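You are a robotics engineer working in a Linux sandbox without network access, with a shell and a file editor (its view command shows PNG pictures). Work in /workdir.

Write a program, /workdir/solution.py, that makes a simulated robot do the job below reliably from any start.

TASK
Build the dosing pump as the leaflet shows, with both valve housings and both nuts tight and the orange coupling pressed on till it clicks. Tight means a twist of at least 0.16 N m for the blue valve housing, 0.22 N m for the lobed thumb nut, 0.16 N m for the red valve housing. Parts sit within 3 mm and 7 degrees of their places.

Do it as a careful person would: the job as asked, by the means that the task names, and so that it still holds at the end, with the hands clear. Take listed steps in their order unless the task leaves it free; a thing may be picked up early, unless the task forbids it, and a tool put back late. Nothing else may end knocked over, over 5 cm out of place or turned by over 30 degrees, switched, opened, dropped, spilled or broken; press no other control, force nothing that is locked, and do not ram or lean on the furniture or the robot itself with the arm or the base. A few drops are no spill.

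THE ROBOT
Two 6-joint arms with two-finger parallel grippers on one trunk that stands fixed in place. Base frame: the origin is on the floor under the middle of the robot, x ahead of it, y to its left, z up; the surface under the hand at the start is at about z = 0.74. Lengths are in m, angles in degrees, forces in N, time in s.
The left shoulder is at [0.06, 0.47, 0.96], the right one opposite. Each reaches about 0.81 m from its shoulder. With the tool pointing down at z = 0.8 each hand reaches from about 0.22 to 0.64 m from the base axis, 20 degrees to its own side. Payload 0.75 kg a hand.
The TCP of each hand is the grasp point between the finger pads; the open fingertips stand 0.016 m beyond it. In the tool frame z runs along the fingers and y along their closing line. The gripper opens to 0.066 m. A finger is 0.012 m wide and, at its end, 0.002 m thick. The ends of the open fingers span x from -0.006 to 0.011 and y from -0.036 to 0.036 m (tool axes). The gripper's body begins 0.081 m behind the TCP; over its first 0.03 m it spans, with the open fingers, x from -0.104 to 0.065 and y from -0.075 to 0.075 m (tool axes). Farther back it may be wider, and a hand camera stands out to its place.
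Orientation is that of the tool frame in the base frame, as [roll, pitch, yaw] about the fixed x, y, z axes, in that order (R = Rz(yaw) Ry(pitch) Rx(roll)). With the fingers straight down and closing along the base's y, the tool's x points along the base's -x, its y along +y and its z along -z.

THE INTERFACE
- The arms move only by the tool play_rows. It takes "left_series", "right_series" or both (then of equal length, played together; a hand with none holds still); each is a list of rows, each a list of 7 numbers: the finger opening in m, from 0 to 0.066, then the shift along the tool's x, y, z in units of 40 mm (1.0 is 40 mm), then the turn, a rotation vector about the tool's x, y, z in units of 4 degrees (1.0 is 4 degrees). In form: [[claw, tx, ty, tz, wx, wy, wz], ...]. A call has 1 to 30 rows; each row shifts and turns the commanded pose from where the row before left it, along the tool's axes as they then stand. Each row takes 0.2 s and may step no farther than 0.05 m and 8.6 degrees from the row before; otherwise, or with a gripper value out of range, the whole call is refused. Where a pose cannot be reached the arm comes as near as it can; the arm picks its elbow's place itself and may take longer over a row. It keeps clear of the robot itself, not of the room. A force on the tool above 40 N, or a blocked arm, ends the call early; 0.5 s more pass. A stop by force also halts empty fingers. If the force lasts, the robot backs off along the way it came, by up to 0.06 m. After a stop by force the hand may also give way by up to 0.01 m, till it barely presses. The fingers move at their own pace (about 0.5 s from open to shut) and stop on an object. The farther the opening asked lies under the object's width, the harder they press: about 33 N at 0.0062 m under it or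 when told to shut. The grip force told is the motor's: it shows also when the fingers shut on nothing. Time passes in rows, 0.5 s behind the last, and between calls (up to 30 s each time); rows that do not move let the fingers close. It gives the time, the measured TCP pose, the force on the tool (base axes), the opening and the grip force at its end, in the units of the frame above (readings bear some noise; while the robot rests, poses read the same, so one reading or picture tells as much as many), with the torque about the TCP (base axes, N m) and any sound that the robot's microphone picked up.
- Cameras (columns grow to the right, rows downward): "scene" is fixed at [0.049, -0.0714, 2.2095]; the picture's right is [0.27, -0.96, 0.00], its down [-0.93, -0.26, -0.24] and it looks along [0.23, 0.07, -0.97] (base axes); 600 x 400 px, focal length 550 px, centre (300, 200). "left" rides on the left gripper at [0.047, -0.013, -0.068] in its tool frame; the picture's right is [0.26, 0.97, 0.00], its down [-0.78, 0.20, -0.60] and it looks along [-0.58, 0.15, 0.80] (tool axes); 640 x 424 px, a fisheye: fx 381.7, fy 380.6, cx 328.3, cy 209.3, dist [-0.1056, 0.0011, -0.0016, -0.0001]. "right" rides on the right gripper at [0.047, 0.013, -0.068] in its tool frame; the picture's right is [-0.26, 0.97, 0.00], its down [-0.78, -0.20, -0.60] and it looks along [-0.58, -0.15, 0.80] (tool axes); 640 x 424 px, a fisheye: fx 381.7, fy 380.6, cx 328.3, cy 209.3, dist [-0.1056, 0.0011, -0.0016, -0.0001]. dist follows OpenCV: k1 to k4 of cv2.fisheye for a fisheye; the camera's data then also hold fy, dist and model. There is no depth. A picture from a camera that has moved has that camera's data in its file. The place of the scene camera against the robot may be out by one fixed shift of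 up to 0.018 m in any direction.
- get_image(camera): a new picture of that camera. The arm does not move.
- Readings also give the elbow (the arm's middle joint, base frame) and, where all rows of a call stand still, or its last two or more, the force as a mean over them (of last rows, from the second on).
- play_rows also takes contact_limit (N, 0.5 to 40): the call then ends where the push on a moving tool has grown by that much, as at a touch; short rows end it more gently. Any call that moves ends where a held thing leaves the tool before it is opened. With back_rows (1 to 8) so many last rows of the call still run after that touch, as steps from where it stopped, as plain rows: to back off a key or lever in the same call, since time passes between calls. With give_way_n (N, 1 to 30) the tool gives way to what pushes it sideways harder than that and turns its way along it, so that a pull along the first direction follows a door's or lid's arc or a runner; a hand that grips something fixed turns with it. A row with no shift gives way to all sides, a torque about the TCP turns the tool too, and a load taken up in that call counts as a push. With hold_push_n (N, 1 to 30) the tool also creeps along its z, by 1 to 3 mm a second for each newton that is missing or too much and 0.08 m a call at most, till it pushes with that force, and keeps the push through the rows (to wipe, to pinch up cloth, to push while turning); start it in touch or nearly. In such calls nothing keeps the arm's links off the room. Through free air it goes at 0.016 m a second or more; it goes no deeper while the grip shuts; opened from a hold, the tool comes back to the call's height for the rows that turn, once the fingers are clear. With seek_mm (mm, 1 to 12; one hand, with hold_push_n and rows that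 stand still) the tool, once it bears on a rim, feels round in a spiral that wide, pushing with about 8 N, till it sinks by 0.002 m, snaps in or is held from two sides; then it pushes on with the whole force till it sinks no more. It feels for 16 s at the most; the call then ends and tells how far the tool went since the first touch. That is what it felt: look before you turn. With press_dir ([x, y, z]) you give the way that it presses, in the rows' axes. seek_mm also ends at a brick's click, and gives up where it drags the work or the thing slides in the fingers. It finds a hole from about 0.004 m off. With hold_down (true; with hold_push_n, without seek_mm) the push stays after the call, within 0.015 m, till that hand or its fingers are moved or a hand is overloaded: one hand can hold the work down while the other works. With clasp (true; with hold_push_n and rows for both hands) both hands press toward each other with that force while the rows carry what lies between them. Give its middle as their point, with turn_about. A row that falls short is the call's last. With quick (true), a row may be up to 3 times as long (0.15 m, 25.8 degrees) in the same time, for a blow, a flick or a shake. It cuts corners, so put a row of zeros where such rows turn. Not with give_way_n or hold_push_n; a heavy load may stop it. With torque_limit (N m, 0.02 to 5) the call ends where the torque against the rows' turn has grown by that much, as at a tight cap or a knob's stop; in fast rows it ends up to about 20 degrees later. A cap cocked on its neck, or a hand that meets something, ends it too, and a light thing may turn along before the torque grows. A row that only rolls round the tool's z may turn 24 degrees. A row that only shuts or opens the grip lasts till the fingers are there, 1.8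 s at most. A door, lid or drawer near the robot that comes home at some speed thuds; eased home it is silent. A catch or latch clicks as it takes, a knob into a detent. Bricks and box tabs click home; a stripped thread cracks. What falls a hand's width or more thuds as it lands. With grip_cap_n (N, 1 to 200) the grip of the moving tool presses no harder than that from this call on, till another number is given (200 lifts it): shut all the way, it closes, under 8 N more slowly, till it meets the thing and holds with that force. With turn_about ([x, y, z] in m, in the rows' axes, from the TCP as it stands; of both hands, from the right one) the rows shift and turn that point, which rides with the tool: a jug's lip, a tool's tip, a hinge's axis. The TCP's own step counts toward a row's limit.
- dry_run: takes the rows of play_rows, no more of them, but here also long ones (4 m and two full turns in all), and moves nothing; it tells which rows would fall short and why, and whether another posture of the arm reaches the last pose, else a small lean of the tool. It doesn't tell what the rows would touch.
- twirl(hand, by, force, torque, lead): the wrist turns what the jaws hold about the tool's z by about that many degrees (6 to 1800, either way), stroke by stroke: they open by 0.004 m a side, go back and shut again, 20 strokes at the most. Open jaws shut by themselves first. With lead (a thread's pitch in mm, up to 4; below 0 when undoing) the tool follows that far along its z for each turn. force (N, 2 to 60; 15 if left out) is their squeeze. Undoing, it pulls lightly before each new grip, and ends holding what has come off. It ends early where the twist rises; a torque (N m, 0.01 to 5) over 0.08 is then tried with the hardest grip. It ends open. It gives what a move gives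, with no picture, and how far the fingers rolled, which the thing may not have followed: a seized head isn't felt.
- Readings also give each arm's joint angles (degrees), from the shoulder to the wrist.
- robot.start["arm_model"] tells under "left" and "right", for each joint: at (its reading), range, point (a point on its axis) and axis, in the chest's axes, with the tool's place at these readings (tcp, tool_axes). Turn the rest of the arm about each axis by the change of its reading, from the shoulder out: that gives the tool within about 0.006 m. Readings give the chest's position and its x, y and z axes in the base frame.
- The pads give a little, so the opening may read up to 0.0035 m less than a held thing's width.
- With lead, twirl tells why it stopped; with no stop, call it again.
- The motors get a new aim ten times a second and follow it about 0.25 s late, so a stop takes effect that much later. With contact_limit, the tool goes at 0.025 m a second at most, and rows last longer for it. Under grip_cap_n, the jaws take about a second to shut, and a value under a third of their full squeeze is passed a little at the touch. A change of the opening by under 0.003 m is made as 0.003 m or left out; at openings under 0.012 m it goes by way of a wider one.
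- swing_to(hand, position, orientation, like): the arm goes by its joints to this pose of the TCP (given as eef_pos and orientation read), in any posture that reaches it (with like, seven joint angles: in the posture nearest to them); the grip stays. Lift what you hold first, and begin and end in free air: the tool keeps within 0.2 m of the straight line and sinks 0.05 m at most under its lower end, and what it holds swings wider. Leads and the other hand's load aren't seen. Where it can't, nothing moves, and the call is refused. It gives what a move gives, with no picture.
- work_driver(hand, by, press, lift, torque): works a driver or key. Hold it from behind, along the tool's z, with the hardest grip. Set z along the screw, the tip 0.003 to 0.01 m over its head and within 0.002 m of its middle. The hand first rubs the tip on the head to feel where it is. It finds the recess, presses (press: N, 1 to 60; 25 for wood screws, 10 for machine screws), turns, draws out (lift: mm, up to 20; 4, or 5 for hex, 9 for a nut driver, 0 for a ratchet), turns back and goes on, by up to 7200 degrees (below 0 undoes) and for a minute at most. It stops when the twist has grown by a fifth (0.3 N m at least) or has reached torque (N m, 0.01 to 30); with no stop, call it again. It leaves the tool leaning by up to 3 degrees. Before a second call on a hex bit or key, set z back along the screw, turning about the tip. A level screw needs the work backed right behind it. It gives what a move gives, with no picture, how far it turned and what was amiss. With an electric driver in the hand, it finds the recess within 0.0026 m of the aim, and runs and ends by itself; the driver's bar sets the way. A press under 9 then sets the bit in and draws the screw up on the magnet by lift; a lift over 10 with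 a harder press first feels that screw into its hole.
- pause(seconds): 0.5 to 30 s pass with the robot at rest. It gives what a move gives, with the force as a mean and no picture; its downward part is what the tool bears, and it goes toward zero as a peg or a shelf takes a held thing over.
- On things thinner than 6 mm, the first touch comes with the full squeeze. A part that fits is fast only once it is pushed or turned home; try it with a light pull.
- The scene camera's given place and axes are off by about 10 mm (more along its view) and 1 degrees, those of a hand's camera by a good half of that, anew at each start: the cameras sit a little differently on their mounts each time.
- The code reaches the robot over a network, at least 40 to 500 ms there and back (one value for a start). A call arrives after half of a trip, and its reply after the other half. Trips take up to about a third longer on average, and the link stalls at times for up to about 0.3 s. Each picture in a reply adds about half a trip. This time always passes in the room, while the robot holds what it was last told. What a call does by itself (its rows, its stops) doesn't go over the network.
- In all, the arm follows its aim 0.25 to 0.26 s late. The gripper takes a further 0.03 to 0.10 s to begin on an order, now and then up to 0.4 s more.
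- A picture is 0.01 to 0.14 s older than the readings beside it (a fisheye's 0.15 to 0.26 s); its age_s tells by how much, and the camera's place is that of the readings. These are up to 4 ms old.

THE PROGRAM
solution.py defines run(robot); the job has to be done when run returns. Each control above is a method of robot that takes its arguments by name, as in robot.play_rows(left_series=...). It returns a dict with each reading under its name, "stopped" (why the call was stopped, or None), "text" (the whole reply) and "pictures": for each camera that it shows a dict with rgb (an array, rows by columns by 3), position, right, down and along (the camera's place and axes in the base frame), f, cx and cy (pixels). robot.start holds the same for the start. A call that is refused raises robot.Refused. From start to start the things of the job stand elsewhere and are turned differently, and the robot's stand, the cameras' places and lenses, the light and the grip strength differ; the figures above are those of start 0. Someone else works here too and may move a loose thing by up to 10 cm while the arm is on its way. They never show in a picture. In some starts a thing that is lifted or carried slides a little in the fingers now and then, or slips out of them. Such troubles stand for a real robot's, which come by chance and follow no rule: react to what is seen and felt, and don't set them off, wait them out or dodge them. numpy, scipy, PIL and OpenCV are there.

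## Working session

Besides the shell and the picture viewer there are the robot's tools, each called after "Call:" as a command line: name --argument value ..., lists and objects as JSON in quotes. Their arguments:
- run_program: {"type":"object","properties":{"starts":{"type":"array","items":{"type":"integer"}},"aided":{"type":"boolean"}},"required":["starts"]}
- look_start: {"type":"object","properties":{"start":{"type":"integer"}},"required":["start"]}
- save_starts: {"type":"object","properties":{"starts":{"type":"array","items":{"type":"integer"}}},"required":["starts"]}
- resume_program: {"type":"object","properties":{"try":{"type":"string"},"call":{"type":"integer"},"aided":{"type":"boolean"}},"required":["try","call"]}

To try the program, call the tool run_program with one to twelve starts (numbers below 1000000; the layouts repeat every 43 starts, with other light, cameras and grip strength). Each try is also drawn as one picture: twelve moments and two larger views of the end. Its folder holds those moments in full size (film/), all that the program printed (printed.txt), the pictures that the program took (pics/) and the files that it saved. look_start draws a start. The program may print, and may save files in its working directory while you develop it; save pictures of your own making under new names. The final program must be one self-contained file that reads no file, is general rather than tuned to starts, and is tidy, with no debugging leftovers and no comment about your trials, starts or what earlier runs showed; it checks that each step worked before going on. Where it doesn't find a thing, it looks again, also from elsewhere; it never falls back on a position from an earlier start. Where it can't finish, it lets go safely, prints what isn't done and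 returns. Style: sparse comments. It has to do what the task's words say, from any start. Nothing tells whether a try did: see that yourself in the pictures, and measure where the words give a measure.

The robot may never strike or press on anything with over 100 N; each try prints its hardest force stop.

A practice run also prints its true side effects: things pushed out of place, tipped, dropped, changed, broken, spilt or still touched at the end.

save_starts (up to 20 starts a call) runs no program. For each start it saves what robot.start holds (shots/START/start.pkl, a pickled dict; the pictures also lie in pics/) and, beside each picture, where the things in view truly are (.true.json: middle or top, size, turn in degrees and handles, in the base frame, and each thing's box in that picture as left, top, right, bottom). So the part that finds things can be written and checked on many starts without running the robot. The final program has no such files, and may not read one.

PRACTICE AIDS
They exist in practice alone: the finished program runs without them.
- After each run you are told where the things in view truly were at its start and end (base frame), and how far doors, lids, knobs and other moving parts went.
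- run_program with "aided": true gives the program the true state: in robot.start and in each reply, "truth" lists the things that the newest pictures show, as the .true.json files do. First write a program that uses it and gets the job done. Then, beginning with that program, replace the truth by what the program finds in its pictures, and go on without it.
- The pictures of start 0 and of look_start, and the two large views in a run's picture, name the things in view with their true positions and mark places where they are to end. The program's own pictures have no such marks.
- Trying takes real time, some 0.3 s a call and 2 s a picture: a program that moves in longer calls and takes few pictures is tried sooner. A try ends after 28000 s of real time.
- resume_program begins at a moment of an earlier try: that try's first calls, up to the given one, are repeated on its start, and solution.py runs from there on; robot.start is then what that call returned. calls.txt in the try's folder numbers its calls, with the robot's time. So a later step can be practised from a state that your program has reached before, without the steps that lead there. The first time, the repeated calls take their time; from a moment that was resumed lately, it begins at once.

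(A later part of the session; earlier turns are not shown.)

```bash
cd /workdir; sed -n 200,570p src/h_job.py; cat dev/wrap.py dev/m.py dev/build.sh dev/lg.sh dev/tr.py dev/offline.py
```

```text
        pose = self.look_for('base', self.base.middle, self.loose).pose
        self.move_base(pose if pose[:2, 0] @ self.base.pose[:2, 0] > 0 else pose @ frame(R=rot_z(np.pi)))

    def gauge(self, view, body):
        """How far above its place a fitted thing shows, and how well its edges agree there."""
        found = []
        for rise in (0, 2, -2, 4, 6, 8, 11, 14):
            probe = Body(body.kind, shifted(body.pose, rise * UP))
            doubt = np.array([0.5, 0.5, 1.5, 0.002, 0.002, 0.1])
            sight = fit([view], probe, doubt, self.around(body), (6, 4, 2.5))[0]
            found.append((sight.support(probe.pose) - 0.004 * rise, probe.pose))
        support, pose = max(found, key=lambda f: f[0])
        note('  gauge', body.kind, 'support %.2f' % support, gap(body.pose, pose)[:3].round(1), 'z %.1f' % (pose[2, 3] - self.base.pose[2, 3]), 'own %.2f' % Patch(view, body).own)
        return pose[2, 3] - body.pose[2, 3], support


class Job(Bench):
    def __init__(self, robot):
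        super().__init__(robot)
        self.todo = {kind: list(step[0]) for kind, step in STEPS.items()}

    # Taking and carrying

    def pick(self, move):
        body, arm = move.body, move.arm
        width, _, squeeze = GRIPS[body.kind]
        arm.asked = min(width + 20, OPEN)
        for _ in range(3):
            self.go(arm, shifted(grasp_pose(body, *move.way), hover(body) * UP))
            view, was = arm.look(), body.pose
            support, score = self.refine([view], body), Patch(view, body).score
            note('  look', body.kind, 'support %.2f' % support, 'patch %.2f' % score, gap(was, body.pose)[:2].round(1))
            if support < (0.15 if score > 0.5 else 0.3):
                snap('gone', view, self.bodies)
                self.lose(body)
                raise Trouble(f'the {NAMES[body.kind]} is no longer there')
            if length(gap(was, body.pose)[:2]) < 6:
                break
        body.tried.append((arm, move.way))
        arm.approach(grasp_pose(body, *move.way), pad(body))
        note('  approach', len(arm.trace), arm.trace[-1]); arm.trace = []
        if length(gap(arm.pose, grasp_pose(body, *move.way))[:3]) > 5:
            raise Trouble(f'the fingers did not get round the {NAMES[body.kind]}')
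        arm.grip(0, grip_cap_n=squeeze)
        view, was = arm.look(), body.pose
        support = self.refine([view], body)
        arm.traced = Traced(view, body, self.around(body))
        arm.hold(body, view.tool)
        note('  shut %.1f' % arm.opening, arm.reply[arm.name + '_gripper_force'], 'support %.2f' % support, gap(was, body.pose)[:2].round(1), apply(arm.grasp, [0, 0, GRIPS[body.kind][1]]).round(1))
        snap('shut', view, self.bodies)
        arm.rise(25)
        self.check_hold(arm)

    def check_hold(self, arm):
        """Finds how the held thing sits in the fingers now."""
        view, body = arm.look(), arm.held
        if not grips(arm, body):
            snap('lost', view, self.bodies)
            raise Trouble(f'the {NAMES[body.kind]} is not in the fingers')
        was, found = view.tool @ arm.grasp, []
        hinge = frame(apply(view.tool, pad(body)), rot_z(arm.azimuth))
        for drop, tip, slid in [(0, 0, False), *product((0, 3, -3, 6), (0, -6, 6), [True])]:
            start = nudged(hinge, np.r_[-drop * UP, tip * DEG * hinge[:3, 1]]) @ inv(hinge) @ was
            probe = Body(body.kind, start, arm.traced)
            doubt = np.array([0.4, 0.3, 3, 0.004, 0.08, 0.004] if slid else [0.2, 0.3, 0.4, 0.003, 0.01, 0.003])
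            sight = fit([view], probe, doubt, self.around(body), (7, 4, 2.5), hinge)[0]
            found.append((sight.support(probe.pose) + 0.12 * (not slid), probe.pose))
            if found[0][0] > 0.9:
                break
        support, body.pose = max(found, key=lambda f: f[0])
        d = gap(arm.grasp, inv(view.tool) @ body.pose)
        note('  hold %.1f' % arm.opening, 'n', len(arm.traced.P), 'support %.2f -> %.2f' % (found[0][0] - 0.12, support - 0.12 * (support == found[0][0])), d[:3].round(1), (d[3:] / DEG).round(1), 'est lean %.1f foot' % (lean(body.pose) / DEG), body.pose[:3, 3].round(1))
        if support > found[0][0] or support < 0.6:
            snap('slid', view, self.bodies)
        arm.hold(body, view.tool)
        return view

    def let_go(self, arm, body):
        arm.held = None
        arm.relax()
        arm.grip(GRIPS[body.kind][0] + 9)

    def goal(self, arm, site):
        cost, goal = site.best(arm, arm.held.kind, arm.grasp)
        if cost == np.inf:
            raise Trouble(f'the {NAMES[arm.held.kind]} sits badly in the fingers')
        return goal

    def set_down(self, arm, site):
        body, goal = arm.held, self.goal(arm, site)
        self.go(arm, shifted(goal, 25 * UP) @ inv(arm.grasp))
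        self.check_hold(arm)
        arm.approach(shifted(goal, UP) @ inv(arm.grasp), arm.grasp[:3, 3], 2.5); arm.trace = []
        arm.press(1, rows=2)
        pose = arm.pose @ arm.grasp
        note('  touch', where(self, arm, goal))
        body.pose = standing(pose[:3, 3], heading(pose[:, 0]))
        self.let_go(arm, body)
        arm.rise(hover(body))

    def put_back(self, arm):
        body, room = arm.held, self.room(arm.held)
        for _, p in zip(range(8), free_spots(room, body, body.middle)):
            site = Site(standing(p), 0, room)
            if site.best(arm, body.kind, arm.grasp)[0] < 30:
                return self.set_down(arm, site)
        raise Trouble(f'no room to put the {NAMES[body.kind]} down')

    def fetch(self, kind):
        """Picks up a thing of this kind, handing it across the bench if need be; tells the move and its place."""
        (_, home, _, clear), places = STEPS[kind], self.todo[kind]
        for _ in range(4):
            if not any(b.kind == kind for b in self.loose):
                last = [b for b in self.missed if b.kind == kind] or [self.base]
                self.loose.append(self.look_for(kind, last[-1].middle, self.bodies))
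            room, stock = self.room(), [b for b in self.loose if b.kind == kind]
            sites = [Site(self.spot(y, home), clear - home, room, kind in SCREWED) for y in places]
            direct = [[None if is_lying(b) else next(iter(moves(self.arms, b, self.room(b), site, 40)), None)
                       for site in sites] for b in stock]
            cost = np.array([[min(move.cost, 25) if move else 25 for move in row] for row in direct])
            i, j = min(zip(*linear_sum_assignment(cost)), key=lambda pair: cost[pair])
            body, move = stock[i], direct[i][j]
            choices = [move] if move else []
            if cost[i, j] > 14:
                choices += relays(self.arms, body, self.room(body), sites[j])
            if not choices:
                raise Trouble(f'no way to bring the {NAMES[kind]} to its place')
            m = best = min(choices, key=lambda m: m.cost)
            note('MOVE' if best is move else 'RELAY', kind, m.arm.name, 'cost %.1f' % m.cost, np.array(m.way) / DEG, 'at', m.body.middle.round(), 'to', m.site.pose[:3, 3].round())
            self.pick(best)
            if best is move:
                return move, places[j]
            self.set_down(best.arm, best.site)
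            body.tried = []
        raise Trouble(f'the {NAMES[kind]} could not be handed across')

    # Fitting

    def insert(self, arm, place):
        """Lowers the held thing into its place on the base."""
        kind = arm.held.kind
        _, home, entry, clear = STEPS[kind]

        def tool_at(z):
            return shifted(self.base.pose @ place, (z - home) * UP) @ inv(arm.grasp)

        top = clear + 16
        self.go(arm, tool_at(top))
        for _ in range(4):
            view, before = self.check_hold(arm), self.base.pose
            if not self.find_base(arm, view) or length(gap(before, self.base.pose)[:2]) > 8:
                self.go(arm, tool_at(top))
                self.check_hold(arm)
            snap(kind, view, self.bodies)
            for z in sorted({clear, entry}, reverse=True):
                if z < top:
                    ok = arm.approach(tool_at(z + 2), arm.grasp[:3, 3], 0.8)
                    note('  approach', ok, len(arm.trace), where(self, arm, self.base.pose @ place)); arm.trace = []
            if not grips(arm, arm.held):
                raise Trouble(f'the {NAMES[kind]} is not in the fingers')
            if entry < home or self.lower(arm, self.base.pose @ place, entry - home):
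                return
            arm.rise(max(entry + 12 - self.level(arm), 12) if kind in SCREWED else 12)
            top = self.level(arm) + 4
        raise Trouble(f'the {NAMES[kind]} does not go in')

    def level(self, arm):
        return (arm.pose @ arm.grasp)[2, 3] - self.base.pose[2, 3]

    def lower(self, arm, goal, depth):
        """Pushes lightly down, and feels for the way in where the thing bears on a rim."""
        def off():
            return gap(goal, arm.pose @ arm.grasp)

        seeks, tolerance = 0, np.clip(depth / 3, 1.6, 2.5)
        while off()[2] > tolerance:
            before = off()[2]
            arm.press(3, rows=int(np.clip(before / 3 + 4, 4, 16)))
            note('  press', where(self, arm, goal))
            if off()[2] > max(tolerance, before - 3):
                if seeks == 2:
                    return False
                arm.press(4, seek_mm=3)
                note('  seek', where(self, arm, goal))
                seeks, tolerance = seeks + 1, min(0.75 * depth, 2.8)
            if length(off()[:2]) > (4.5 if off()[2] > depth - 4 else 8):
                return False
            if off()[2] <= tolerance:
                view = self.check_hold(arm)
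                snap('in', view, self.bodies)
        return True

    def stroke(self, arm, body, angle, near):
        """Turns the gripped thing on, in small steps once it is near tight, and lets go; tells the greatest twist."""
        start, twist, tight = arm.azimuth, 0.0, TIGHT[body.kind]
        if not near:
            options = dict(hold_push_n=3, press_dir=arm.down()) if body.turned < 400 * DEG else {}
            done = arm.swing(body.middle, -angle, rest=2, torque_limit=0.25, **options)
            twist = arm.moment[2] if done else max(arm.moment[2], 0.25)
            note('  stroke %.0f' % (turn_since(arm, start) / DEG), arm.force, arm.moment, '%.1f' % arm.opening)
        if near or twist > NEAR_TIGHT:
            arm.grip(0, grip_cap_n=200)
            twist, slack = 0.0, 0
            while twist < tight and turn_since(arm, start) < angle - 3 * DEG and slack < 8:
                arm.swing(body.middle, -5 * DEG, rest=2)
                twist, slack = max(twist, arm.moment[2]), (slack + 1) * (arm.moment[2] < 0.15)
                note('  tighten %.1f' % (turn_since(arm, start) / DEG), arm.force, arm.moment, '%.1f' % arm.opening)
            twist *= slack < 8
        body.turned += turn_since(arm, start)
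        height = max(STEPS[body.kind][1] - PITCH[body.kind] * body.turned / (2 * np.pi), RESTS[body.kind])
        body.pose = frame(np.r_[body.pose[:2, 3], self.base.pose[2, 3] + height], body.pose[:3, :3])
        self.let_go(arm, body)
        return twist

    def screw(self, body, most=np.inf, near=False):
        """Turns a thing that sits on its thread until it is tight, or has had the most turn that it is to get."""
        width, _, squeeze = GRIPS[body.kind]
        arm, tilt, start, angle = best_stroke(self.arms, body, self.room(body))
        note('  strokes', arm.name, tilt / DEG, start / DEG, angle / DEG)
        arm.asked = width + 9
        self.go(arm, shifted(grasp_pose(body, start, tilt), hover(body) * UP))
        body.tight, limit = False, min(most, body.turned + 3200 * DEG)
        while body.turned < limit - 20 * DEG:
            view = arm.look()
            self.locate(view)
            snap('tw', view, self.bodies)
            arm.approach(grasp_pose(body, start, tilt), pad(body), 1.4); note('  approach', len(arm.trace), arm.trace[-1]); arm.trace = []
            arm.grip(0, grip_cap_n=squeeze)
            if not grips(arm, body):
                self.unfit(body)
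                raise Trouble(f'the {NAMES[body.kind]} has come off')
            twist = self.stroke(arm, body, min(angle, limit - body.turned), near)
            near, body.tight = twist > NEAR_TIGHT, twist >= TIGHT[body.kind]
            if body.tight:
                break
            arm.swing(body.middle, turn_since(arm, start))
        note('  tight', body.tight, 'after %.0f' % (body.turned / DEG))
        arm.rise(hover(body))
        self.inspect(arm, body)
        if not body.tight and limit < most:
            raise Trouble(f'the {NAMES[body.kind]} does not get tight')

    def fasten(self, kind):
        """Clicks the coupling on, or tightens; the nuts in turn, until neither gives any more."""
        bodies = [b for b in self.fitted if b.kind == kind]
        if kind == 'coupling':
            return self.click(bodies[0])
        if kind == 'nut' and bodies[0].turned < FIRST_NUT - 30 * DEG and not bodies[0].tight:
            self.screw(bodies[0], FIRST_NUT)
        for k in range(6 * (not self.todo[kind])):
            body = bodies[-1 - k % len(bodies)]
            before = body.turned
            self.screw(body, near=body.tight)
            if len(bodies) == 1 or (k > 0 and body.turned - before < 90 * DEG):
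                return

    def click(self, body):
        arm, way = best_press(self.arms, body, self.room(body))
        note('  click', arm.name, np.array(way) / DEG)
        self.go(arm, shifted(press_pose(body, *way), 18 * UP))
        view = arm.look()
        self.locate(view)
        arm.grip(0, grip_cap_n=200)
        arm.approach(shifted(press_pose(body, *way), 1.5 * UP), TIP, 0.8); arm.trace = []
        start = apply(arm.pose, TIP)
        for force in (5, 8, 12, 16, 20, 24, 28, 31, 34, 37, 37, 48, 60):
            done = arm.bear(force, TIP)
            note('  click', force, (apply(arm.pose, TIP) - start).round(1), arm.force, (arm.lag / DEG))
            body.tight = 'click' in arm.reply['text']
            if body.tight or not done or length(apply(arm.pose, TIP) - start) > 11:
                break
        arm.command([arm.joints])
        arm.rise(20)
        arm.grip(OPEN)
        if not body.tight:
            raise Trouble('the coupling does not click')
        body.pose = self.spot(0, RESTS['coupling'])
        self.inspect(arm, body)

    def inspect(self, arm, body):
        view = arm.look()
        self.locate(view)
        self.gauge(view, body)
        snap('done', view, self.bodies)

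    def unfit(self, body):
        self.fitted.remove(body)
        self.missed.append(body)
        self.todo[body.kind].append(min(STEPS[body.kind][0], key=lambda y: length(self.spot(y, 0)[:3, 3] - body.middle)))

    def install(self, kind):
        move, y = self.fetch(kind)
        arm, body = move.arm, move.body
        place = inv(self.base.pose) @ self.goal(arm, move.site)
        self.insert(arm, place)
        self.loose.remove(body)
        self.fitted.append(body)
        self.todo[kind].remove(y)
        body.pose, arm.held = self.base.pose @ place, None
        if kind in SCREWED:
            self.stroke(arm, body, first_stroke(arm, body, self.room(body)), False)
        else:
            self.let_go(arm, body)
        if kind in ('ball', 'seal'):
            body.pose = self.spot(y, RESTS[kind])
        arm.rise(hover(body))
        self.inspect(arm, body)

    def recover(self):
        """Frees the hands after a step has failed; what they still hold goes back on the bench."""
        for arm in self.arms:
            body = arm.held
            if body:
                arm.grip(0, rows=4)
                body.pose = arm.pose @ arm.grasp
                if grips(arm, body):
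                    self.put_back(arm)
                else:
                    arm.held = None
                    self.lose(body)
            if arm.asked == 0:
                arm.relax()
                arm.grip(arm.opening + 9)
                arm.rise(30)

    def unfinished(self, kind):
        return bool(self.todo[kind]) or (kind in FASTENED and not all(b.tight for b in self.fitted if b.kind == kind))

    def build(self):
        for kind in STEPS:
            failures = 0
            while self.unfinished(kind):
                try:
                    self.recover()
                    if self.todo[kind]:
                        self.install(kind)
                    if kind in FASTENED:
                        self.fasten(kind)
                except Trouble as trouble:
                    note('TROUBLE', trouble)
                    failures += 1
                    if failures > 4 or 'to be seen' in str(trouble):
                        raise
            stage(self, kind)

    def withdraw(self):
        try:
            self.recover()
        except Trouble as trouble:
            print(f'While clearing up: {trouble}.')
        for arm in self.arms:
            try:
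                self.travel(arm, arm.true_at(arm.home()))
            except Trouble:
                arm.rise(80)


def main(job):
    try:
        if job.base is None:
            job.survey()
            stage(job, 'survey')
        job.build()
        print('The pump is built.')
    except Trouble as trouble:
        print(f'Stopped: {trouble}. Not done:', ', '.join(NAMES[kind] for kind in STEPS if job.unfinished(kind)))
    finally:
        job.withdraw()
import pickle,os,json,time
np.set_printoptions(precision=2,suppress=True,linewidth=200)
LOG=open('log.txt','w')
class Proxy:
    def __init__(s,r,n=0): s.r=r; s.n=n; s.start=r.start; s.Refused=r.Refused; s.t=0; s.truth=None
    def __getattr__(s,k):
        f=getattr(s.r,k)
        def g(**kw):
            if time.time()>DEADLINE: raise SystemExit('out of time')
            s.n+=1; out=f(**kw); s.t=out.get('t',s.t); s.truth=out.get('truth',s.truth)
            if k=='get_image' and s.truth: TR.write(json.dumps([s.n,s.t,s.truth])+'\n'); TR.flush()
            if k!='dry_run':
                odd=[l[:230] for l in out['text'].split('\n') if l and not l.startswith(('left_','right_','t:','chest','truth','left joints','right joints','stops so far')) and k!='get_image']
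                if odd: note('    >>',k,{a:b for a,b in kw.items() if 'series' not in a},' | '.join(odd))
            return out
        return g
PX=None
DEADLINE=float(open('/workdir/dev/deadline').read())
TR=open('truth.jsonl','w')
def note(*a): print(f'{PX.n:4d}',*a,file=LOG,flush=True)
def checkpoint(job,name):
    for a in job.arms: a.robot=None; a.reply={k:v for k,v in a.reply.items() if k!='pictures'}
    st=lambda b:(b.kind,b.pose,b.turned,b.tight)
    pickle.dump(dict(n=PX.n,job={k:v for k,v in job.__dict__.items() if k not in('arms','loose','fitted','base','missed')},loose=[st(b) for b in job.loose],fitted=[st(b) for b in job.fitted],base=st(job.base),
        arms=[{**a.__dict__,'traced':None,'held':job.loose.index(a.held) if a.held else None} for a in job.arms]),open(f'ck_{name}.pkl','wb'))
    for a in job.arms: a.robot=PX
    note('CHECKPOINT',name,'t',PX.t,'clock',time.strftime('%H:%M:%S'),'cpu %.0f'%time.process_time())
def mkbody(s):
    b=Body(*s[:2])
    if len(s)>2: b.turned,b.tight=s[2:]
    return b
def restore(robot,path,n=None):
    global PX
    d=pickle.load(open(path,'rb')); PX=Proxy(robot,n or d['n']); job=Job.__new__(Job); job.__dict__.update(d['job']); job.missed=[]
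    job.loose=[mkbody(b) for b in d['loose']]; job.fitted=[mkbody(b) for b in d['fitted']]; job.base=mkbody(d['base']); job.arms=[]
    for s in d['arms']:
        a=Arm.__new__(Arm); a.__dict__.update(s); a.robot=PX; a.held=None if s['held'] is None else job.loose[s['held']]; job.arms.append(a)
    if 'todo' not in d['job']:
        job.todo={k:[y for y in s[0] if not any(b.kind==k and abs((inv(job.base.pose)@b.pose)[1,3]-y)<10 for b in job.fitted)] for k,s in STEPS.items()}
        for b in job.fitted:
            z=RESTS.get(b.kind,STEPS[b.kind][1]); b.pose=shifted(b.pose,(job.base.pose[2,3]+z-b.pose[2,3])*UP)
    return job
def fresh(robot):
    global PX
    PX=Proxy(robot); note('START clock',time.strftime('%H:%M:%S')); return Job(PX)
def where(job,arm,goal):
    g=gap(goal,arm.pose@arm.grasp); return f'off {g[:3].round(1)} tilt {(g[3:]/DEG).round(1)} F {arm.force} t {PX.t}'
def draw(view,bodies):
    im=view.rgb.copy()
    for b in bodies:
        if not view.within(view.project(b.middle),-200): continue
        P,_=b.shape.outline(apply(inv(b.pose),view.eye),5*view.scale(b.middle)); P=apply(b.pose,P); P=P[view.shows(P,[x for x in bodies if x is not b])]
        for u in view.project(P): cv2.circle(im,tuple(np.int32(np.round(u))),0,(255,0,255),-1)
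    return im
def snap(name,view,bodies): cv2.imwrite(f'o_{PX.n:04d}_{name}.jpg',draw(view,bodies)[::-1,::-1,::-1],[cv2.IMWRITE_JPEG_QUALITY,92])
LONG={'valve seat':'seat','valve ball':'ball','ball cage':'cage','brass spacer':'spacer','barrel seal':'seal','pump barrel':'barrel','pump piston':'piston','rod gland':'gland','pump yoke':'yoke','stroke sleeve':'sleeve','blue valve housing':'blue','red valve housing':'red','lobed thumb nut':'nut','rod coupling':'coupling','pump block':'base'}
def truth(job):
    if PX.truth:
        b=job.base.pose[:3,3]
        note('  TRUTH',*[f"{LONG.get(t['name'],t['name'])} {(np.array(t['centre'][:2])*1000-b[:2]).round()} z{t['foot_top_z'][0]*1000-740:.0f} t{t['tilt']};" for t in PX.truth if abs(t['centre'][0]*1000-b[0])<35 and abs(t['centre'][1]*1000-b[1])<135])
SEEN=[0]
def stage(job,name):
    if PX.n>SEEN[0] and PX.t: truth(job); checkpoint(job,name)
    SEEN[0]=PX.n
def run(robot):
    main(fresh(robot))
#!/bin/bash
# usage: build.sh [extra files...]
cd /workdir; cat src/*.py "$@" > /tmp/built.py && python3 -m py_compile /tmp/built.py && cp /tmp/built.py solution.py && cat src/*.py > dev/sol.py
#!/bin/bash
sed -e 's/.press_dir.: \[[^]]*\]//' -e 's/the commanded pose is now the measured one/REBASED/' -e 's/the \(left\|right\) tool went since the first touch/went/' -e 's/it sank and bears again, or is held from two sides/SANK/' -e 's/stopped in row \([0-9]*\) ([a-z]* hand)/stop\1/' -e 's/play_rows //' /workdir/runs/$1/log.txt | cut -c1-${2:-260}
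import json,sys
run,name=sys.argv[1],sys.argv[2]; lo,hi=(int(sys.argv[3]),int(sys.argv[4])) if len(sys.argv)>3 else (0,1e9)
for l in open(f'/workdir/runs/{run}/truth.jsonl'):
    n,t,tr=json.loads(l)
    if lo<=n<=hi:
        s=[f"{[round(c*1000) for c in x['centre']]} foot {x['foot_top_z'][0]*1000-740:.0f} t{x['tilt']}" for x in tr if name in x['name']]
        if s: print(n,*s)
from fake import *
import json,glob
def job_from(path):
    d=pickle.load(open(path,'rb')); job=Job.__new__(Job); job.__dict__.update(d['job'])
    job.loose=[Body(*b) for b in d['loose']]; job.fitted=[Body(*b) for b in d['fitted']]; job.base=Body(*d['base']); job.arms=[]
    for s in d['arms']:
        a=Arm.__new__(Arm); a.__dict__.update(s); a.held=None if s['held'] is None else job.loose[s['held']]; job.arms.append(a)
    return job
def view_from(job,png,opening):
    pic=json.load(open(png[:-4]+'.json')); pic['rgb']=cv2.imread(png)[...,::-1].copy(); arm=job.arms['right' in png.split('/')[-1]]
    arm.read=camera_frame(pic)@inv(arm.mount); arm.joints=arm.motor_joints(arm.read); arm.opening=opening
    return View(arm,pic)
```

```bash
cd /workdir; ls runs | tail -15; ls runs/034_start12 | head -60; grep -n -i "click" runs/034_start12/log.txt | cut -c1-260 | head -70
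```

```text
032_start43
032_start86
033_start0
034_start1
034_start10
034_start11
034_start12
034_start2
034_start3
034_start4
034_start5
034_start6
034_start7
034_start8
034_start9
calls.txt
ck_ball.pkl
ck_barrel.pkl
ck_blue.pkl
ck_cage.pkl
ck_gland.pkl
ck_nut.pkl
ck_piston.pkl
ck_red.pkl
ck_seal.pkl
ck_seat.pkl
ck_sleeve.pkl
ck_spacer.pkl
ck_survey.pkl
ck_yoke.pkl
film
film.png
log.txt
o_0049_shut.jpg
o_0055_seat.jpg
o_0063_in.jpg
o_0068_done.jpg
o_0078_shut.jpg
o_0103_shut.jpg
o_0108_seat.jpg
o_0117_in.jpg
o_0122_done.jpg
o_0132_shut.jpg
o_0158_shut.jpg
o_0163_ball.jpg
o_0163_slid.jpg
o_0186_done.jpg
o_0200_shut.jpg
o_0209_ball.jpg
o_0221_done.jpg
o_0233_shut.jpg
o_0239_cage.jpg
o_0249_in.jpg
o_0253_done.jpg
o_0267_shut.jpg
o_0272_cage.jpg
o_0283_in.jpg
o_0283_slid.jpg
o_0288_done.jpg
o_0298_shut.jpg
o_0304_blue.jpg
o_0315_in.jpg
o_0321_done.jpg
o_0324_tw.jpg
o_0335_tw.jpg
o_0347_tw.jpg
o_0361_tw.jpg
o_0368_tw.jpg
o_0381_tw.jpg
o_0389_tw.jpg
o_0395_tw.jpg
o_0407_tw.jpg
o_0415_tw.jpg
o_0422_tw.jpg
o_0431_tw.jpg
599:1293   click right [48.  0.]
601:1301   click 5 [-0.2 -0.  -1. ] [-4.  -3.   5.7] [-0.01  1.59  0.51 -0.12 -0.2   0.15]
602:1302   click 8 [-0.8 -0.4 -1.5] [ 3.5  4.1 15.9] [ 0.12  2.02  0.57 -0.16  0.07  0.18]
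603:1303   click 12 [-0.8 -0.3 -1.3] [-5.1 -4.6  2.5] [ 0.16  1.4   0.27 -0.13 -0.23  0.18]
604:1304   click 16 [-2.2  0.2 -2.2] [-0.9  1.1 19.3] [ 0.02  3.4   1.11 -0.02  0.03  0.18]
605:1305   click 20 [-2.4  0.5 -2.4] [ 1.   0.8 22.4] [0.11 3.5  1.11 0.19 0.06 0.09]
606:1306   click 24 [-2.6  0.5 -2.5] [-4.  -3.1 18.9] [ 0.08  3.66  1.28  0.18 -0.14  0.08]
607:1307   click 28 [-2.9  0.8 -3.1] [ 4.9  5.3 33.6] [0.16 5.03 1.84 0.12 0.18 0.18]
608:1308   click 31 [-2.9  1.  -3.2] [ 2.7  0.9 33.3] [ 0.13  4.59  1.51  0.24 -0.14  0.11]
609:1309   click 34 [-2.8  1.  -3.2] [-2.8 -3.9 27.4] [-0.03  4.66  1.51  0.14 -0.27  0.12]
611:1310   click 37 [-2.   0.  -6.3] [-1.1 -2.4 -1.1] [-0.  0.  0.  0.  0.  0.]
612:1314 TROUBLE the coupling does not click
613:1314   click right [48.  0.]
615:1323   click 5 [-0.8  0.1 -1.2] [-4.6 -4.6 -0.6] [ 0.03  1.19  0.4  -0.02 -0.2  -0.1 ]
616:1324   click 8 [-1.1 -0.2 -5.7] [ 3.   1.6 13.4] [ 0.03  1.96  1.15 -0.01 -0.05 -0.11]
617:1325   click 12 [-1.3 -0.3 -5.6] [-4.7 -3.9  5.2] [-0.06  1.58  1.26 -0.18 -0.53 -0.07]
618:1326   click 16 [-1.3 -0.4 -5.8] [ 0.2  1.2 19.8] [-0.02  3.25  1.97 -0.05 -0.22 -0.11]
619:1327   click 20 [-1.4 -0.3 -5.8] [ 2.6  1.2 20.1] [ 0.02  3.28  1.95  0.1  -0.26 -0.17]
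620:1328   click 24 [-1.3 -0.3 -5.9] [-1.3 -1.3 22.6] [-0.1   3.82  2.11  0.03 -0.39 -0.16]
621:1329   click 28 [-1.2 -0.2 -6. ] [ 4.5  4.4 35.6] [-0.1   4.6   2.51  0.02 -0.33 -0.16]
622:1330   click 31 [-1.2 -0.1 -5.9] [-1.2 -2.5 24.9] [-0.05  3.95  1.98 -0.18 -0.48 -0.08]
624:1331   click 34 [-0.8  0.4 -5.5] [-2.2 -2.   0.9] [-0.  0.  0. -0. -0. -0.]
625:1334 TROUBLE the coupling does not click
626:1334   click right [48.  0.]
628:1343   click 5 [ 0.2 -0.2 -1.4] [0.5 0.5 2.7] [-0.02  1.35  0.68  0.11 -0.11 -0.06]
629:1344   click 8 [ 0.  -0.6 -4.9] [-4.4 -3.9  5.7] [ 0.    1.99  0.56  0.11  0.21 -0.03]
630:1345   click 12 [-0.1 -0.8 -4.9] [-1.7 -1.2 14.6] [ 0.09  2.71  1.51  0.03 -0.01  0.01]
631:1346   click 16 [-0.2 -0.9 -4.9] [ 2.1  0.6 17. ] [ 0.06  3.08  1.38  0.26  0.3  -0.08]
632:1347   click 20 [ 0.2 -1.  -5. ] [ 4.4  3.6 24.9] [-0.04  3.46  1.58  0.18  0.18 -0.04]
633:1348   click 24 [ 0.3 -0.5 -5.1] [ 3.9  3.5 22.7] [-0.11  3.09  1.72  0.04 -0.32 -0.03]
634:1349   click 28 [ 1.  -0.1 -5.4] [ 3.6  4.7 29.7] [-0.16  3.92  1.72  0.11 -0.18 -0.05]
635:1350   click 31 [ 1.   0.  -5.4] [-5.3 -4.  23.7] [-0.07  4.06  1.66  0.17 -0.47 -0.06]
636:1351   click 34 [ 0.5 -0.1 -5.5] [-2.4 -2.9 33.5] [ 0.06  5.57  2.52  0.13 -0.4  -0.04]
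638:1352   click 37 [ 0.7  0.4 -4.7] [-2.5 -1.8 -1.7] [-0.  0.  0.  0. -0. -0.]
639:1356 TROUBLE the coupling does not click
640:1356   click right [48.  0.]
642:1367   click 5 [ 0.1 -0.1 -0.4] [2.4 2.2 1.5] [ 0.07  1.22  0.37 -0.02  0.14 -0.13]
643:1368   click 8 [-0.1 -0.2 -5.9] [2.1 2.2 9.3] [ 0.04  1.75  0.37 -0.03  0.3  -0.14]
644:1369   click 12 [ 0.1  0.1 -5.9] [-4.5 -4.7  5.2] [ 0.04  2.15  0.41 -0.03  0.27 -0.14]
645:1370   click 16 [ 0.2 -0.2 -6.2] [ 4.8  5.1 27. ] [ 0.01  3.73  1.28  0.05  0.45 -0.06]
646:1371   click 20 [ 0.3  0.3 -6. ] [-4.2 -5.3 10.3] [ 0.04  2.53  0.93 -0.03  0.02 -0.05]
647:1372   click 24 [ 0.1 -0.1 -6.2] [-0.2  0.6 28.7] [-0.04  4.64  1.79 -0.1   0.27 -0.04]
648:1373   click 28 [ 0.1 -0.1 -6.2] [-5.7 -4.1 24. ] [ 0.03  4.44  1.91 -0.06  0.09 -0.04]
650:1374   click 31 [ 0.3 -0.4 -5.6] [-0.8 -1.8 -0.4] [ 0.  0.  0.  0.  0. -0.]
651:1378 TROUBLE the coupling does not click
652:1378   click right [48.  0.]
654:1388   click 5 [ 0.   0.1 -4.5] [-5.  -3.8 -0.5] [ 0.05  0.92  0.31 -0.17 -0.08 -0.07]
655:1389   click 8 [ 0.3 -0.2 -4.7] [ 2.4  2.6 16.2] [ 0.12  2.23  0.92  0.09  0.23 -0.13]
656:1390   click 12 [ 0.2  0.1 -4.7] [ 5.6  5.2 13.7] [ 0.14  1.63  0.49  0.    0.21 -0.01]
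657:1391   click 16 [ 0.2  0.1 -4.7] [-3.9 -3.8  7.8] [ 0.1   1.93  0.41 -0.02 -0.15 -0.01]
658:1392   click 20 [ 0.3  0.  -4.9] [-1.  -0.3 23.1] [ 0.09  3.7   1.38  0.07 -0.04 -0.05]
659:1393   click 24 [-0.  -0.2 -4.7] [-4.8 -2.8 19.9] [ 0.14  3.84  1.47  0.11 -0.12 -0.05]
661:1394   click 28 [-0.4  0.4 -4.3] [-1.  -1.7 -1.1] [ 0.  0.  0.  0.  0. -0.]
662:1397 TROUBLE the coupling does not click
```

```bash
cd /workdir; dev/lg.sh 034_start5 200 | head -90
```

```text
   0 START clock 09:20:15
  40 survey 20 []
  40   TRUTH
  40 CHECKPOINT survey t 68.6 clock 09:21:46 cpu 12
  40 MOVE seat right cost 4.3 [60. 15.  0.] at [317.  58. 750.] to [ 483. -153.  773.]
  43   look seat support 0.35 patch 0.83 [-0.  -0.2]
  49   approach 7 [ 0.7 -1.4 -0.7 -0.3  0.3  0.1]
  51   shut 23.0 24.8 support 0.25 [-0.5  0.6] [ 5.4 -0.5 12.8]
  53   hold 23.0 n 116 support 0.36 -> 0.36 [-0.2  0.2 -0.3] [-0.  -0.2  0. ] est lean 0.0 foot [315.1  57.5 761.7]
  56   hold 23.0 n 116 support 0.40 -> 0.40 [-0.1  0.2 -0.2] [-0.   0.1  0. ] est lean 0.7 foot [ 482.  -151.6  797.6]
  56   base support 0.61 n 416 [-0.8  0.2  0.5] z 0.5 yaw -0.1
  63   approach True 8 off [-0.1 -0.7  8.7] tilt [-0.1  0.1 -0.3] F [-1.1 -2.   1.3] t 106.3
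  64   press off [ 0.8 -0.6 -0.4] tilt [-0.1  0.1 -0.5] F [-0.5 -0.2  6.5] t 108.1
  65   hold 23.0 n 116 support 0.38 -> 0.52 [-0.5  0.   0.3] [-0. -2.  0.] est lean 1.8 foot [ 482.6 -152.   773.7]
  69   base support 0.80 n 440 [-0.1 -0.5 -0.3] z 0.2 yaw 0.1
  69   gauge seat support 0.61 [ 0.1  0.4 -1.5] z 31.5 own 0.95
  69 MOVE seat left cost 3.8 [-60.  22.   0.] at [400.  11. 750.] to [482.  51. 773.]
  74   look seat support 0.62 patch 0.92 [ 0.4 -0.2]
  78   approach 5 [ 0.2 -0.2 -0.5  0.3 -0.   0. ]
  80   shut 23.0 23.3 support 0.67 [-0.4 -0.5] [ 3.9  0.1 11.8]
  83   hold 23.0 n 179 support 0.95 -> 0.95 [ 0.  0. -0.] [-0.  0.  0.] est lean 0.2 foot [399.7  12.2 764.8]
  83 TROUBLE the seat sits badly in the fingers
  87   hold 23.0 n 179 support 0.70 -> 0.70 [0.1 0.  0.1] [0.  0.2 0. ] est lean 0.5 foot [280.5  51.3 765.2]
  92   touch off [-0.6  0.9 -0.3] tilt [ 0.2  0.1 -0.1] F [-3.   2.8  2.3] t 139.4
  95 MOVE seat left cost 4.4 [-96.  22.   0.] at [277.  53. 750.] to [482.  51. 773.]
  98   look seat support 0.60 patch 0.91 [ 0.4 -1.7]
 103   approach 6 [-0.2  0.9 -0.5  0.3  0.2 -0.2]
 105   shut 23.0 24.6 support 0.65 [ 0.4 -0.6] [ 5.1  0.2 10.6]
 107   hold 23.0 n 178 support 0.89 -> 0.89 [0. 0. 0.] [-0.   0.1  0. ] est lean 0.5 foot [278.8  51.8 760.9]
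 107 TROUBLE the seat sits badly in the fingers
 111   hold 23.0 n 178 support 0.89 -> 0.89 [ 0. -0.  0.] [ 0.  0. -0.] est lean 0.3 foot [275.1  51.2 764.8]
 116   touch off [ 0.3 -0.4  0.3] tilt [ 0.1  0.  -0. ] F [-2.8  2.4  1.4] t 160.3
 119 MOVE seat left cost 4.4 [-180.   22.    0.] at [278.  52. 750.] to [482.  51. 773.]
 122   look seat support 0.57 patch 0.83 [ 0.2 -0.3]
 127   approach 6 [-0.5  0.2 -0.5  0.   0.1  0.2]
 129   shut 23.0 24.4 support 0.61 [-0.5 -0.7] [ 4.5  0.  11.2]
 132   hold 23.0 n 170 support 0.92 -> 0.92 [ 0. -0.  0.] [-0.  0.  0.] est lean 0.6 foot [276.2  52.2 764.9]
 132 TROUBLE the seat sits badly in the fingers
 136   hold 23.0 n 170 support 0.77 -> 0.77 [-0.3 -0.  -0.1] [-0.  -0.2  0. ] est lean 0.5 foot [276.8  49.4 769.2]
 141   touch off [ 1.2 -0.6  1.4] tilt [-0.2 -0.2  0.2] F [-1.5  2.4  2.2] t 186.4
 144 MOVE seat left cost 4.5 [-144.   22.    0.] at [279.  51. 750.] to [482.  51. 773.]
 147   look seat support 0.57 patch 0.83 [ 0.  -1.3]
 151   approach 5 [ 0.6 -0.8  1.7 -0.2 -0.2  0. ]
 153   shut 23.0 24.6 support 0.63 [-0.7 -0.7] [ 3.9  0.1 10.5]
 155   hold 23.0 n 184 support 0.91 -> 0.91 [ 0. -0. -0.] [ 0.  0. -0.] est lean 0.2 foot [278.6  50.4 761.4]
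 155 TROUBLE the seat sits badly in the fingers
 159   hold 23.0 n 184 support 0.69 -> 0.69 [ 0.  -0.  -0.1] [-0.   0.2  0. ] est lean 0.2 foot [277.5  50.3 767.4]
 165   touch off [ 0.3 -0.3 -0.1] tilt [ 0.1 -0.1 -0.1] F [-2.9  4.4  3.9] t 209.5
 168 MOVE seat left cost 5.2 [-24.  15.   0.] at [278.  52. 750.] to [482.  51. 773.]
 171   look seat support 0.67 patch 0.86 [ 1.2 -0.6]
 177   approach 7 [-0.8 -0.2  1.1  0.  -0.1  0. ]
 179   shut 23.0 23.1 support 0.69 [ 0.2 -0.2] [ 4.9 -0.1 10.6]
 181   hold 23.0 n 185 support 0.95 -> 0.95 [0. 0. 0.] [-0.  0.  0.] est lean 0.1 foot [279.2  51.8 761.8]
 181 TROUBLE the seat sits badly in the fingers
 185   hold 23.0 n 185 support 0.84 -> 0.84 [ 0.  -0.   0.1] [-0.   0.1  0. ] est lean 0.6 foot [279.5  47.5 768.2]
 190   touch off [-0.5  0.5  0.1] tilt [ 0.  -0.1  0. ] F [-0.6  1.4  6. ] t 234.7
```

```bash
cd /workdir; sed -n 585,612p runs/034_start12/log.txt | cut -c1-330; grep -n "^13\(0[0-9]\|1[0-2]\)" runs/034_start12/calls.txt | cut -c1-250; ls runs/034_start12/pics | tail -5; ls runs/034_start12 | grep -v "^o_\|^ck_"; grep -rn "click\|sound\|heard" runs/03[0-3]*/log.txt | grep ">>" | cut -c1-300 | head
```

```text
1267   look coupling support 0.58 patch 0.85 [-0.8 -0.3]
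1272   approach 6 [-0.1  1.4  1.   0.3  0.  -0.2]
1274   shut 20.8 32.6 support 0.76 [-0.3 -0.2] [ 4.3  0.5 11.3]
1277   hold 20.8 n 129 support 0.90 -> 0.90 [-0.   0.2  0. ] [-0. -0.  0.] est lean 0.3 foot [ 577.7 -154.9  765.7]
1280   hold 20.8 n 129 support 0.87 -> 0.87 [-0.   0.2  0. ] [-0.  0.  0.] est lean 1.2 foot [ 431.3 -104.3  935.3]
1280   base support 0.66 n 719 [-0.4 -0.4 -0.1] z 0.3 yaw -0.9
1284   approach True 5 off [-0.6  0.2  7.6] tilt [ 0.4  0.1 -0.1] F [-2.  -1.5  1.4] t 1723.0
1285   press off [ 0.6 -0.1  3.1] tilt [ 0.5 -0.2 -0.1] F [-1.7 -2.   7.4] t 1724.8
1286   press off [ 0.5 -0.2  3. ] tilt [ 0.5 -0.2 -0.1] F [-1.4 -2.2  2.4] t 1726.4
1287     >> play_rows {'hold_push_n': 4, 'press_dir': [0.14309594177896162, -0.0009105211467926399, 0.9897084027114419], 'seek_mm': 3} the right tool went since the first touch: [0.0012, 0.0006, -0.0019] | stopped in row 3 (right hand): it sank and bears again, or is held from two sides; the commanded pose is now the measured on
1287   seek off [1.9 0.2 0.9] tilt [-0.1 -0.   0. ] F [-1.1 -0.8  6.3] t 1738.1
1288   hold 20.8 n 129 support 0.50 -> 0.83 [ 0.7  0.2 -0.2] [-0.   3.6 -0. ] est lean 3.6 foot [ 431.5 -103.7  907.9]
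1293   base support 0.64 n 548 [ 0.5 -0.1  0.4] z 0.7 yaw -0.6
1293   gauge coupling support 0.47 [-0.2  0.1  2.9] z 168.9 own 0.75
1293   click right [48.  0.]
1296   base support 0.64 n 648 [-0.2 -0.3 -0.7] z 0.1 yaw -1.3
1301   click 5 [-0.2 -0.  -1. ] [-4.  -3.   5.7] [-0.01  1.59  0.51 -0.12 -0.2   0.15]
1302   click 8 [-0.8 -0.4 -1.5] [ 3.5  4.1 15.9] [ 0.12  2.02  0.57 -0.16  0.07  0.18]
1303   click 12 [-0.8 -0.3 -1.3] [-5.1 -4.6  2.5] [ 0.16  1.4   0.27 -0.13 -0.23  0.18]
1304   click 16 [-2.2  0.2 -2.2] [-0.9  1.1 19.3] [ 0.02  3.4   1.11 -0.02  0.03  0.18]
1305   click 20 [-2.4  0.5 -2.4] [ 1.   0.8 22.4] [0.11 3.5  1.11 0.19 0.06 0.09]
1306   click 24 [-2.6  0.5 -2.5] [-4.  -3.1 18.9] [ 0.08  3.66  1.28  0.18 -0.14  0.08]
1307   click 28 [-2.9  0.8 -3.1] [ 4.9  5.3 33.6] [0.16 5.03 1.84 0.12 0.18 0.18]
1308   click 31 [-2.9  1.  -3.2] [ 2.7  0.9 33.3] [ 0.13  4.59  1.51  0.24 -0.14  0.11]
1309   click 34 [-2.8  1.  -3.2] [-2.8 -3.9 27.4] [-0.03  4.66  1.51  0.14 -0.27  0.12]
1310     >> play_rows {} heard: snap | stopped in row 5 (right hand): the force on the tool passed its limit at 40 N (the readings are from after the stop); the commanded pose is now the measured one
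1310   click 37 [-2.   0.  -6.3] [-1.1 -2.4 -1.1] [-0.  0.  0.  0.  0.  0.]
1314 TROUBLE the coupling does not click
1300:1300 1748.1 s play_rows
1301:1301 1749.5 s play_rows
1302:1302 1750.9 s play_rows
1303:1303 1752.3 s play_rows
1304:1304 1754.2 s play_rows
1305:1305 1755.6 s play_rows
1306:1306 1757.0 s play_rows
1307:1307 1758.6 s play_rows
1308:1308 1760.0 s play_rows
1309:1309 1761.4 s play_rows
1310:1310 1763.2 s play_rows
1311:1311 1764.0 s play_rows
1312:1312 1765.2 s play_rows
988_right.png
991_right.json
991_right.png
998_right.json
998_right.png
calls.txt
film
film.png
log.txt
pics
printed.txt
solution.py
truth.jsonl
```

```bash
cd /workdir; grep -rhn -o "heard: [a-z ,]*" runs/*/log.txt | sed 's/^[0-9]*://' | sort | uniq -c; grep -rn "heard" runs/*/log.txt | cut -c1-220 | head -40; grep -n "click" runs/033_start0/log.txt | cut -c1-200 | head -20
```

```text
      1 heard: snap 
      4 heard: thud
      1 heard: thud, thud
runs/025_start0/log.txt:171:1119     >> play_rows {} heard: thud
runs/034_start1/log.txt:190: 533     >> play_rows {} heard: thud
runs/034_start1/log.txt:191: 534     >> play_rows {} heard: thud
runs/034_start12/log.txt:610:1310     >> play_rows {} heard: snap | stopped in row 5 (right hand): the force on the tool passed its limit at 40 N (the readings are from after the stop); the commanded pose is now the meas
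runs/034_start7/log.txt:25:  93     >> play_rows {} heard: thud, thud
runs/034_start9/log.txt:48: 144     >> play_rows {} heard: thud
```

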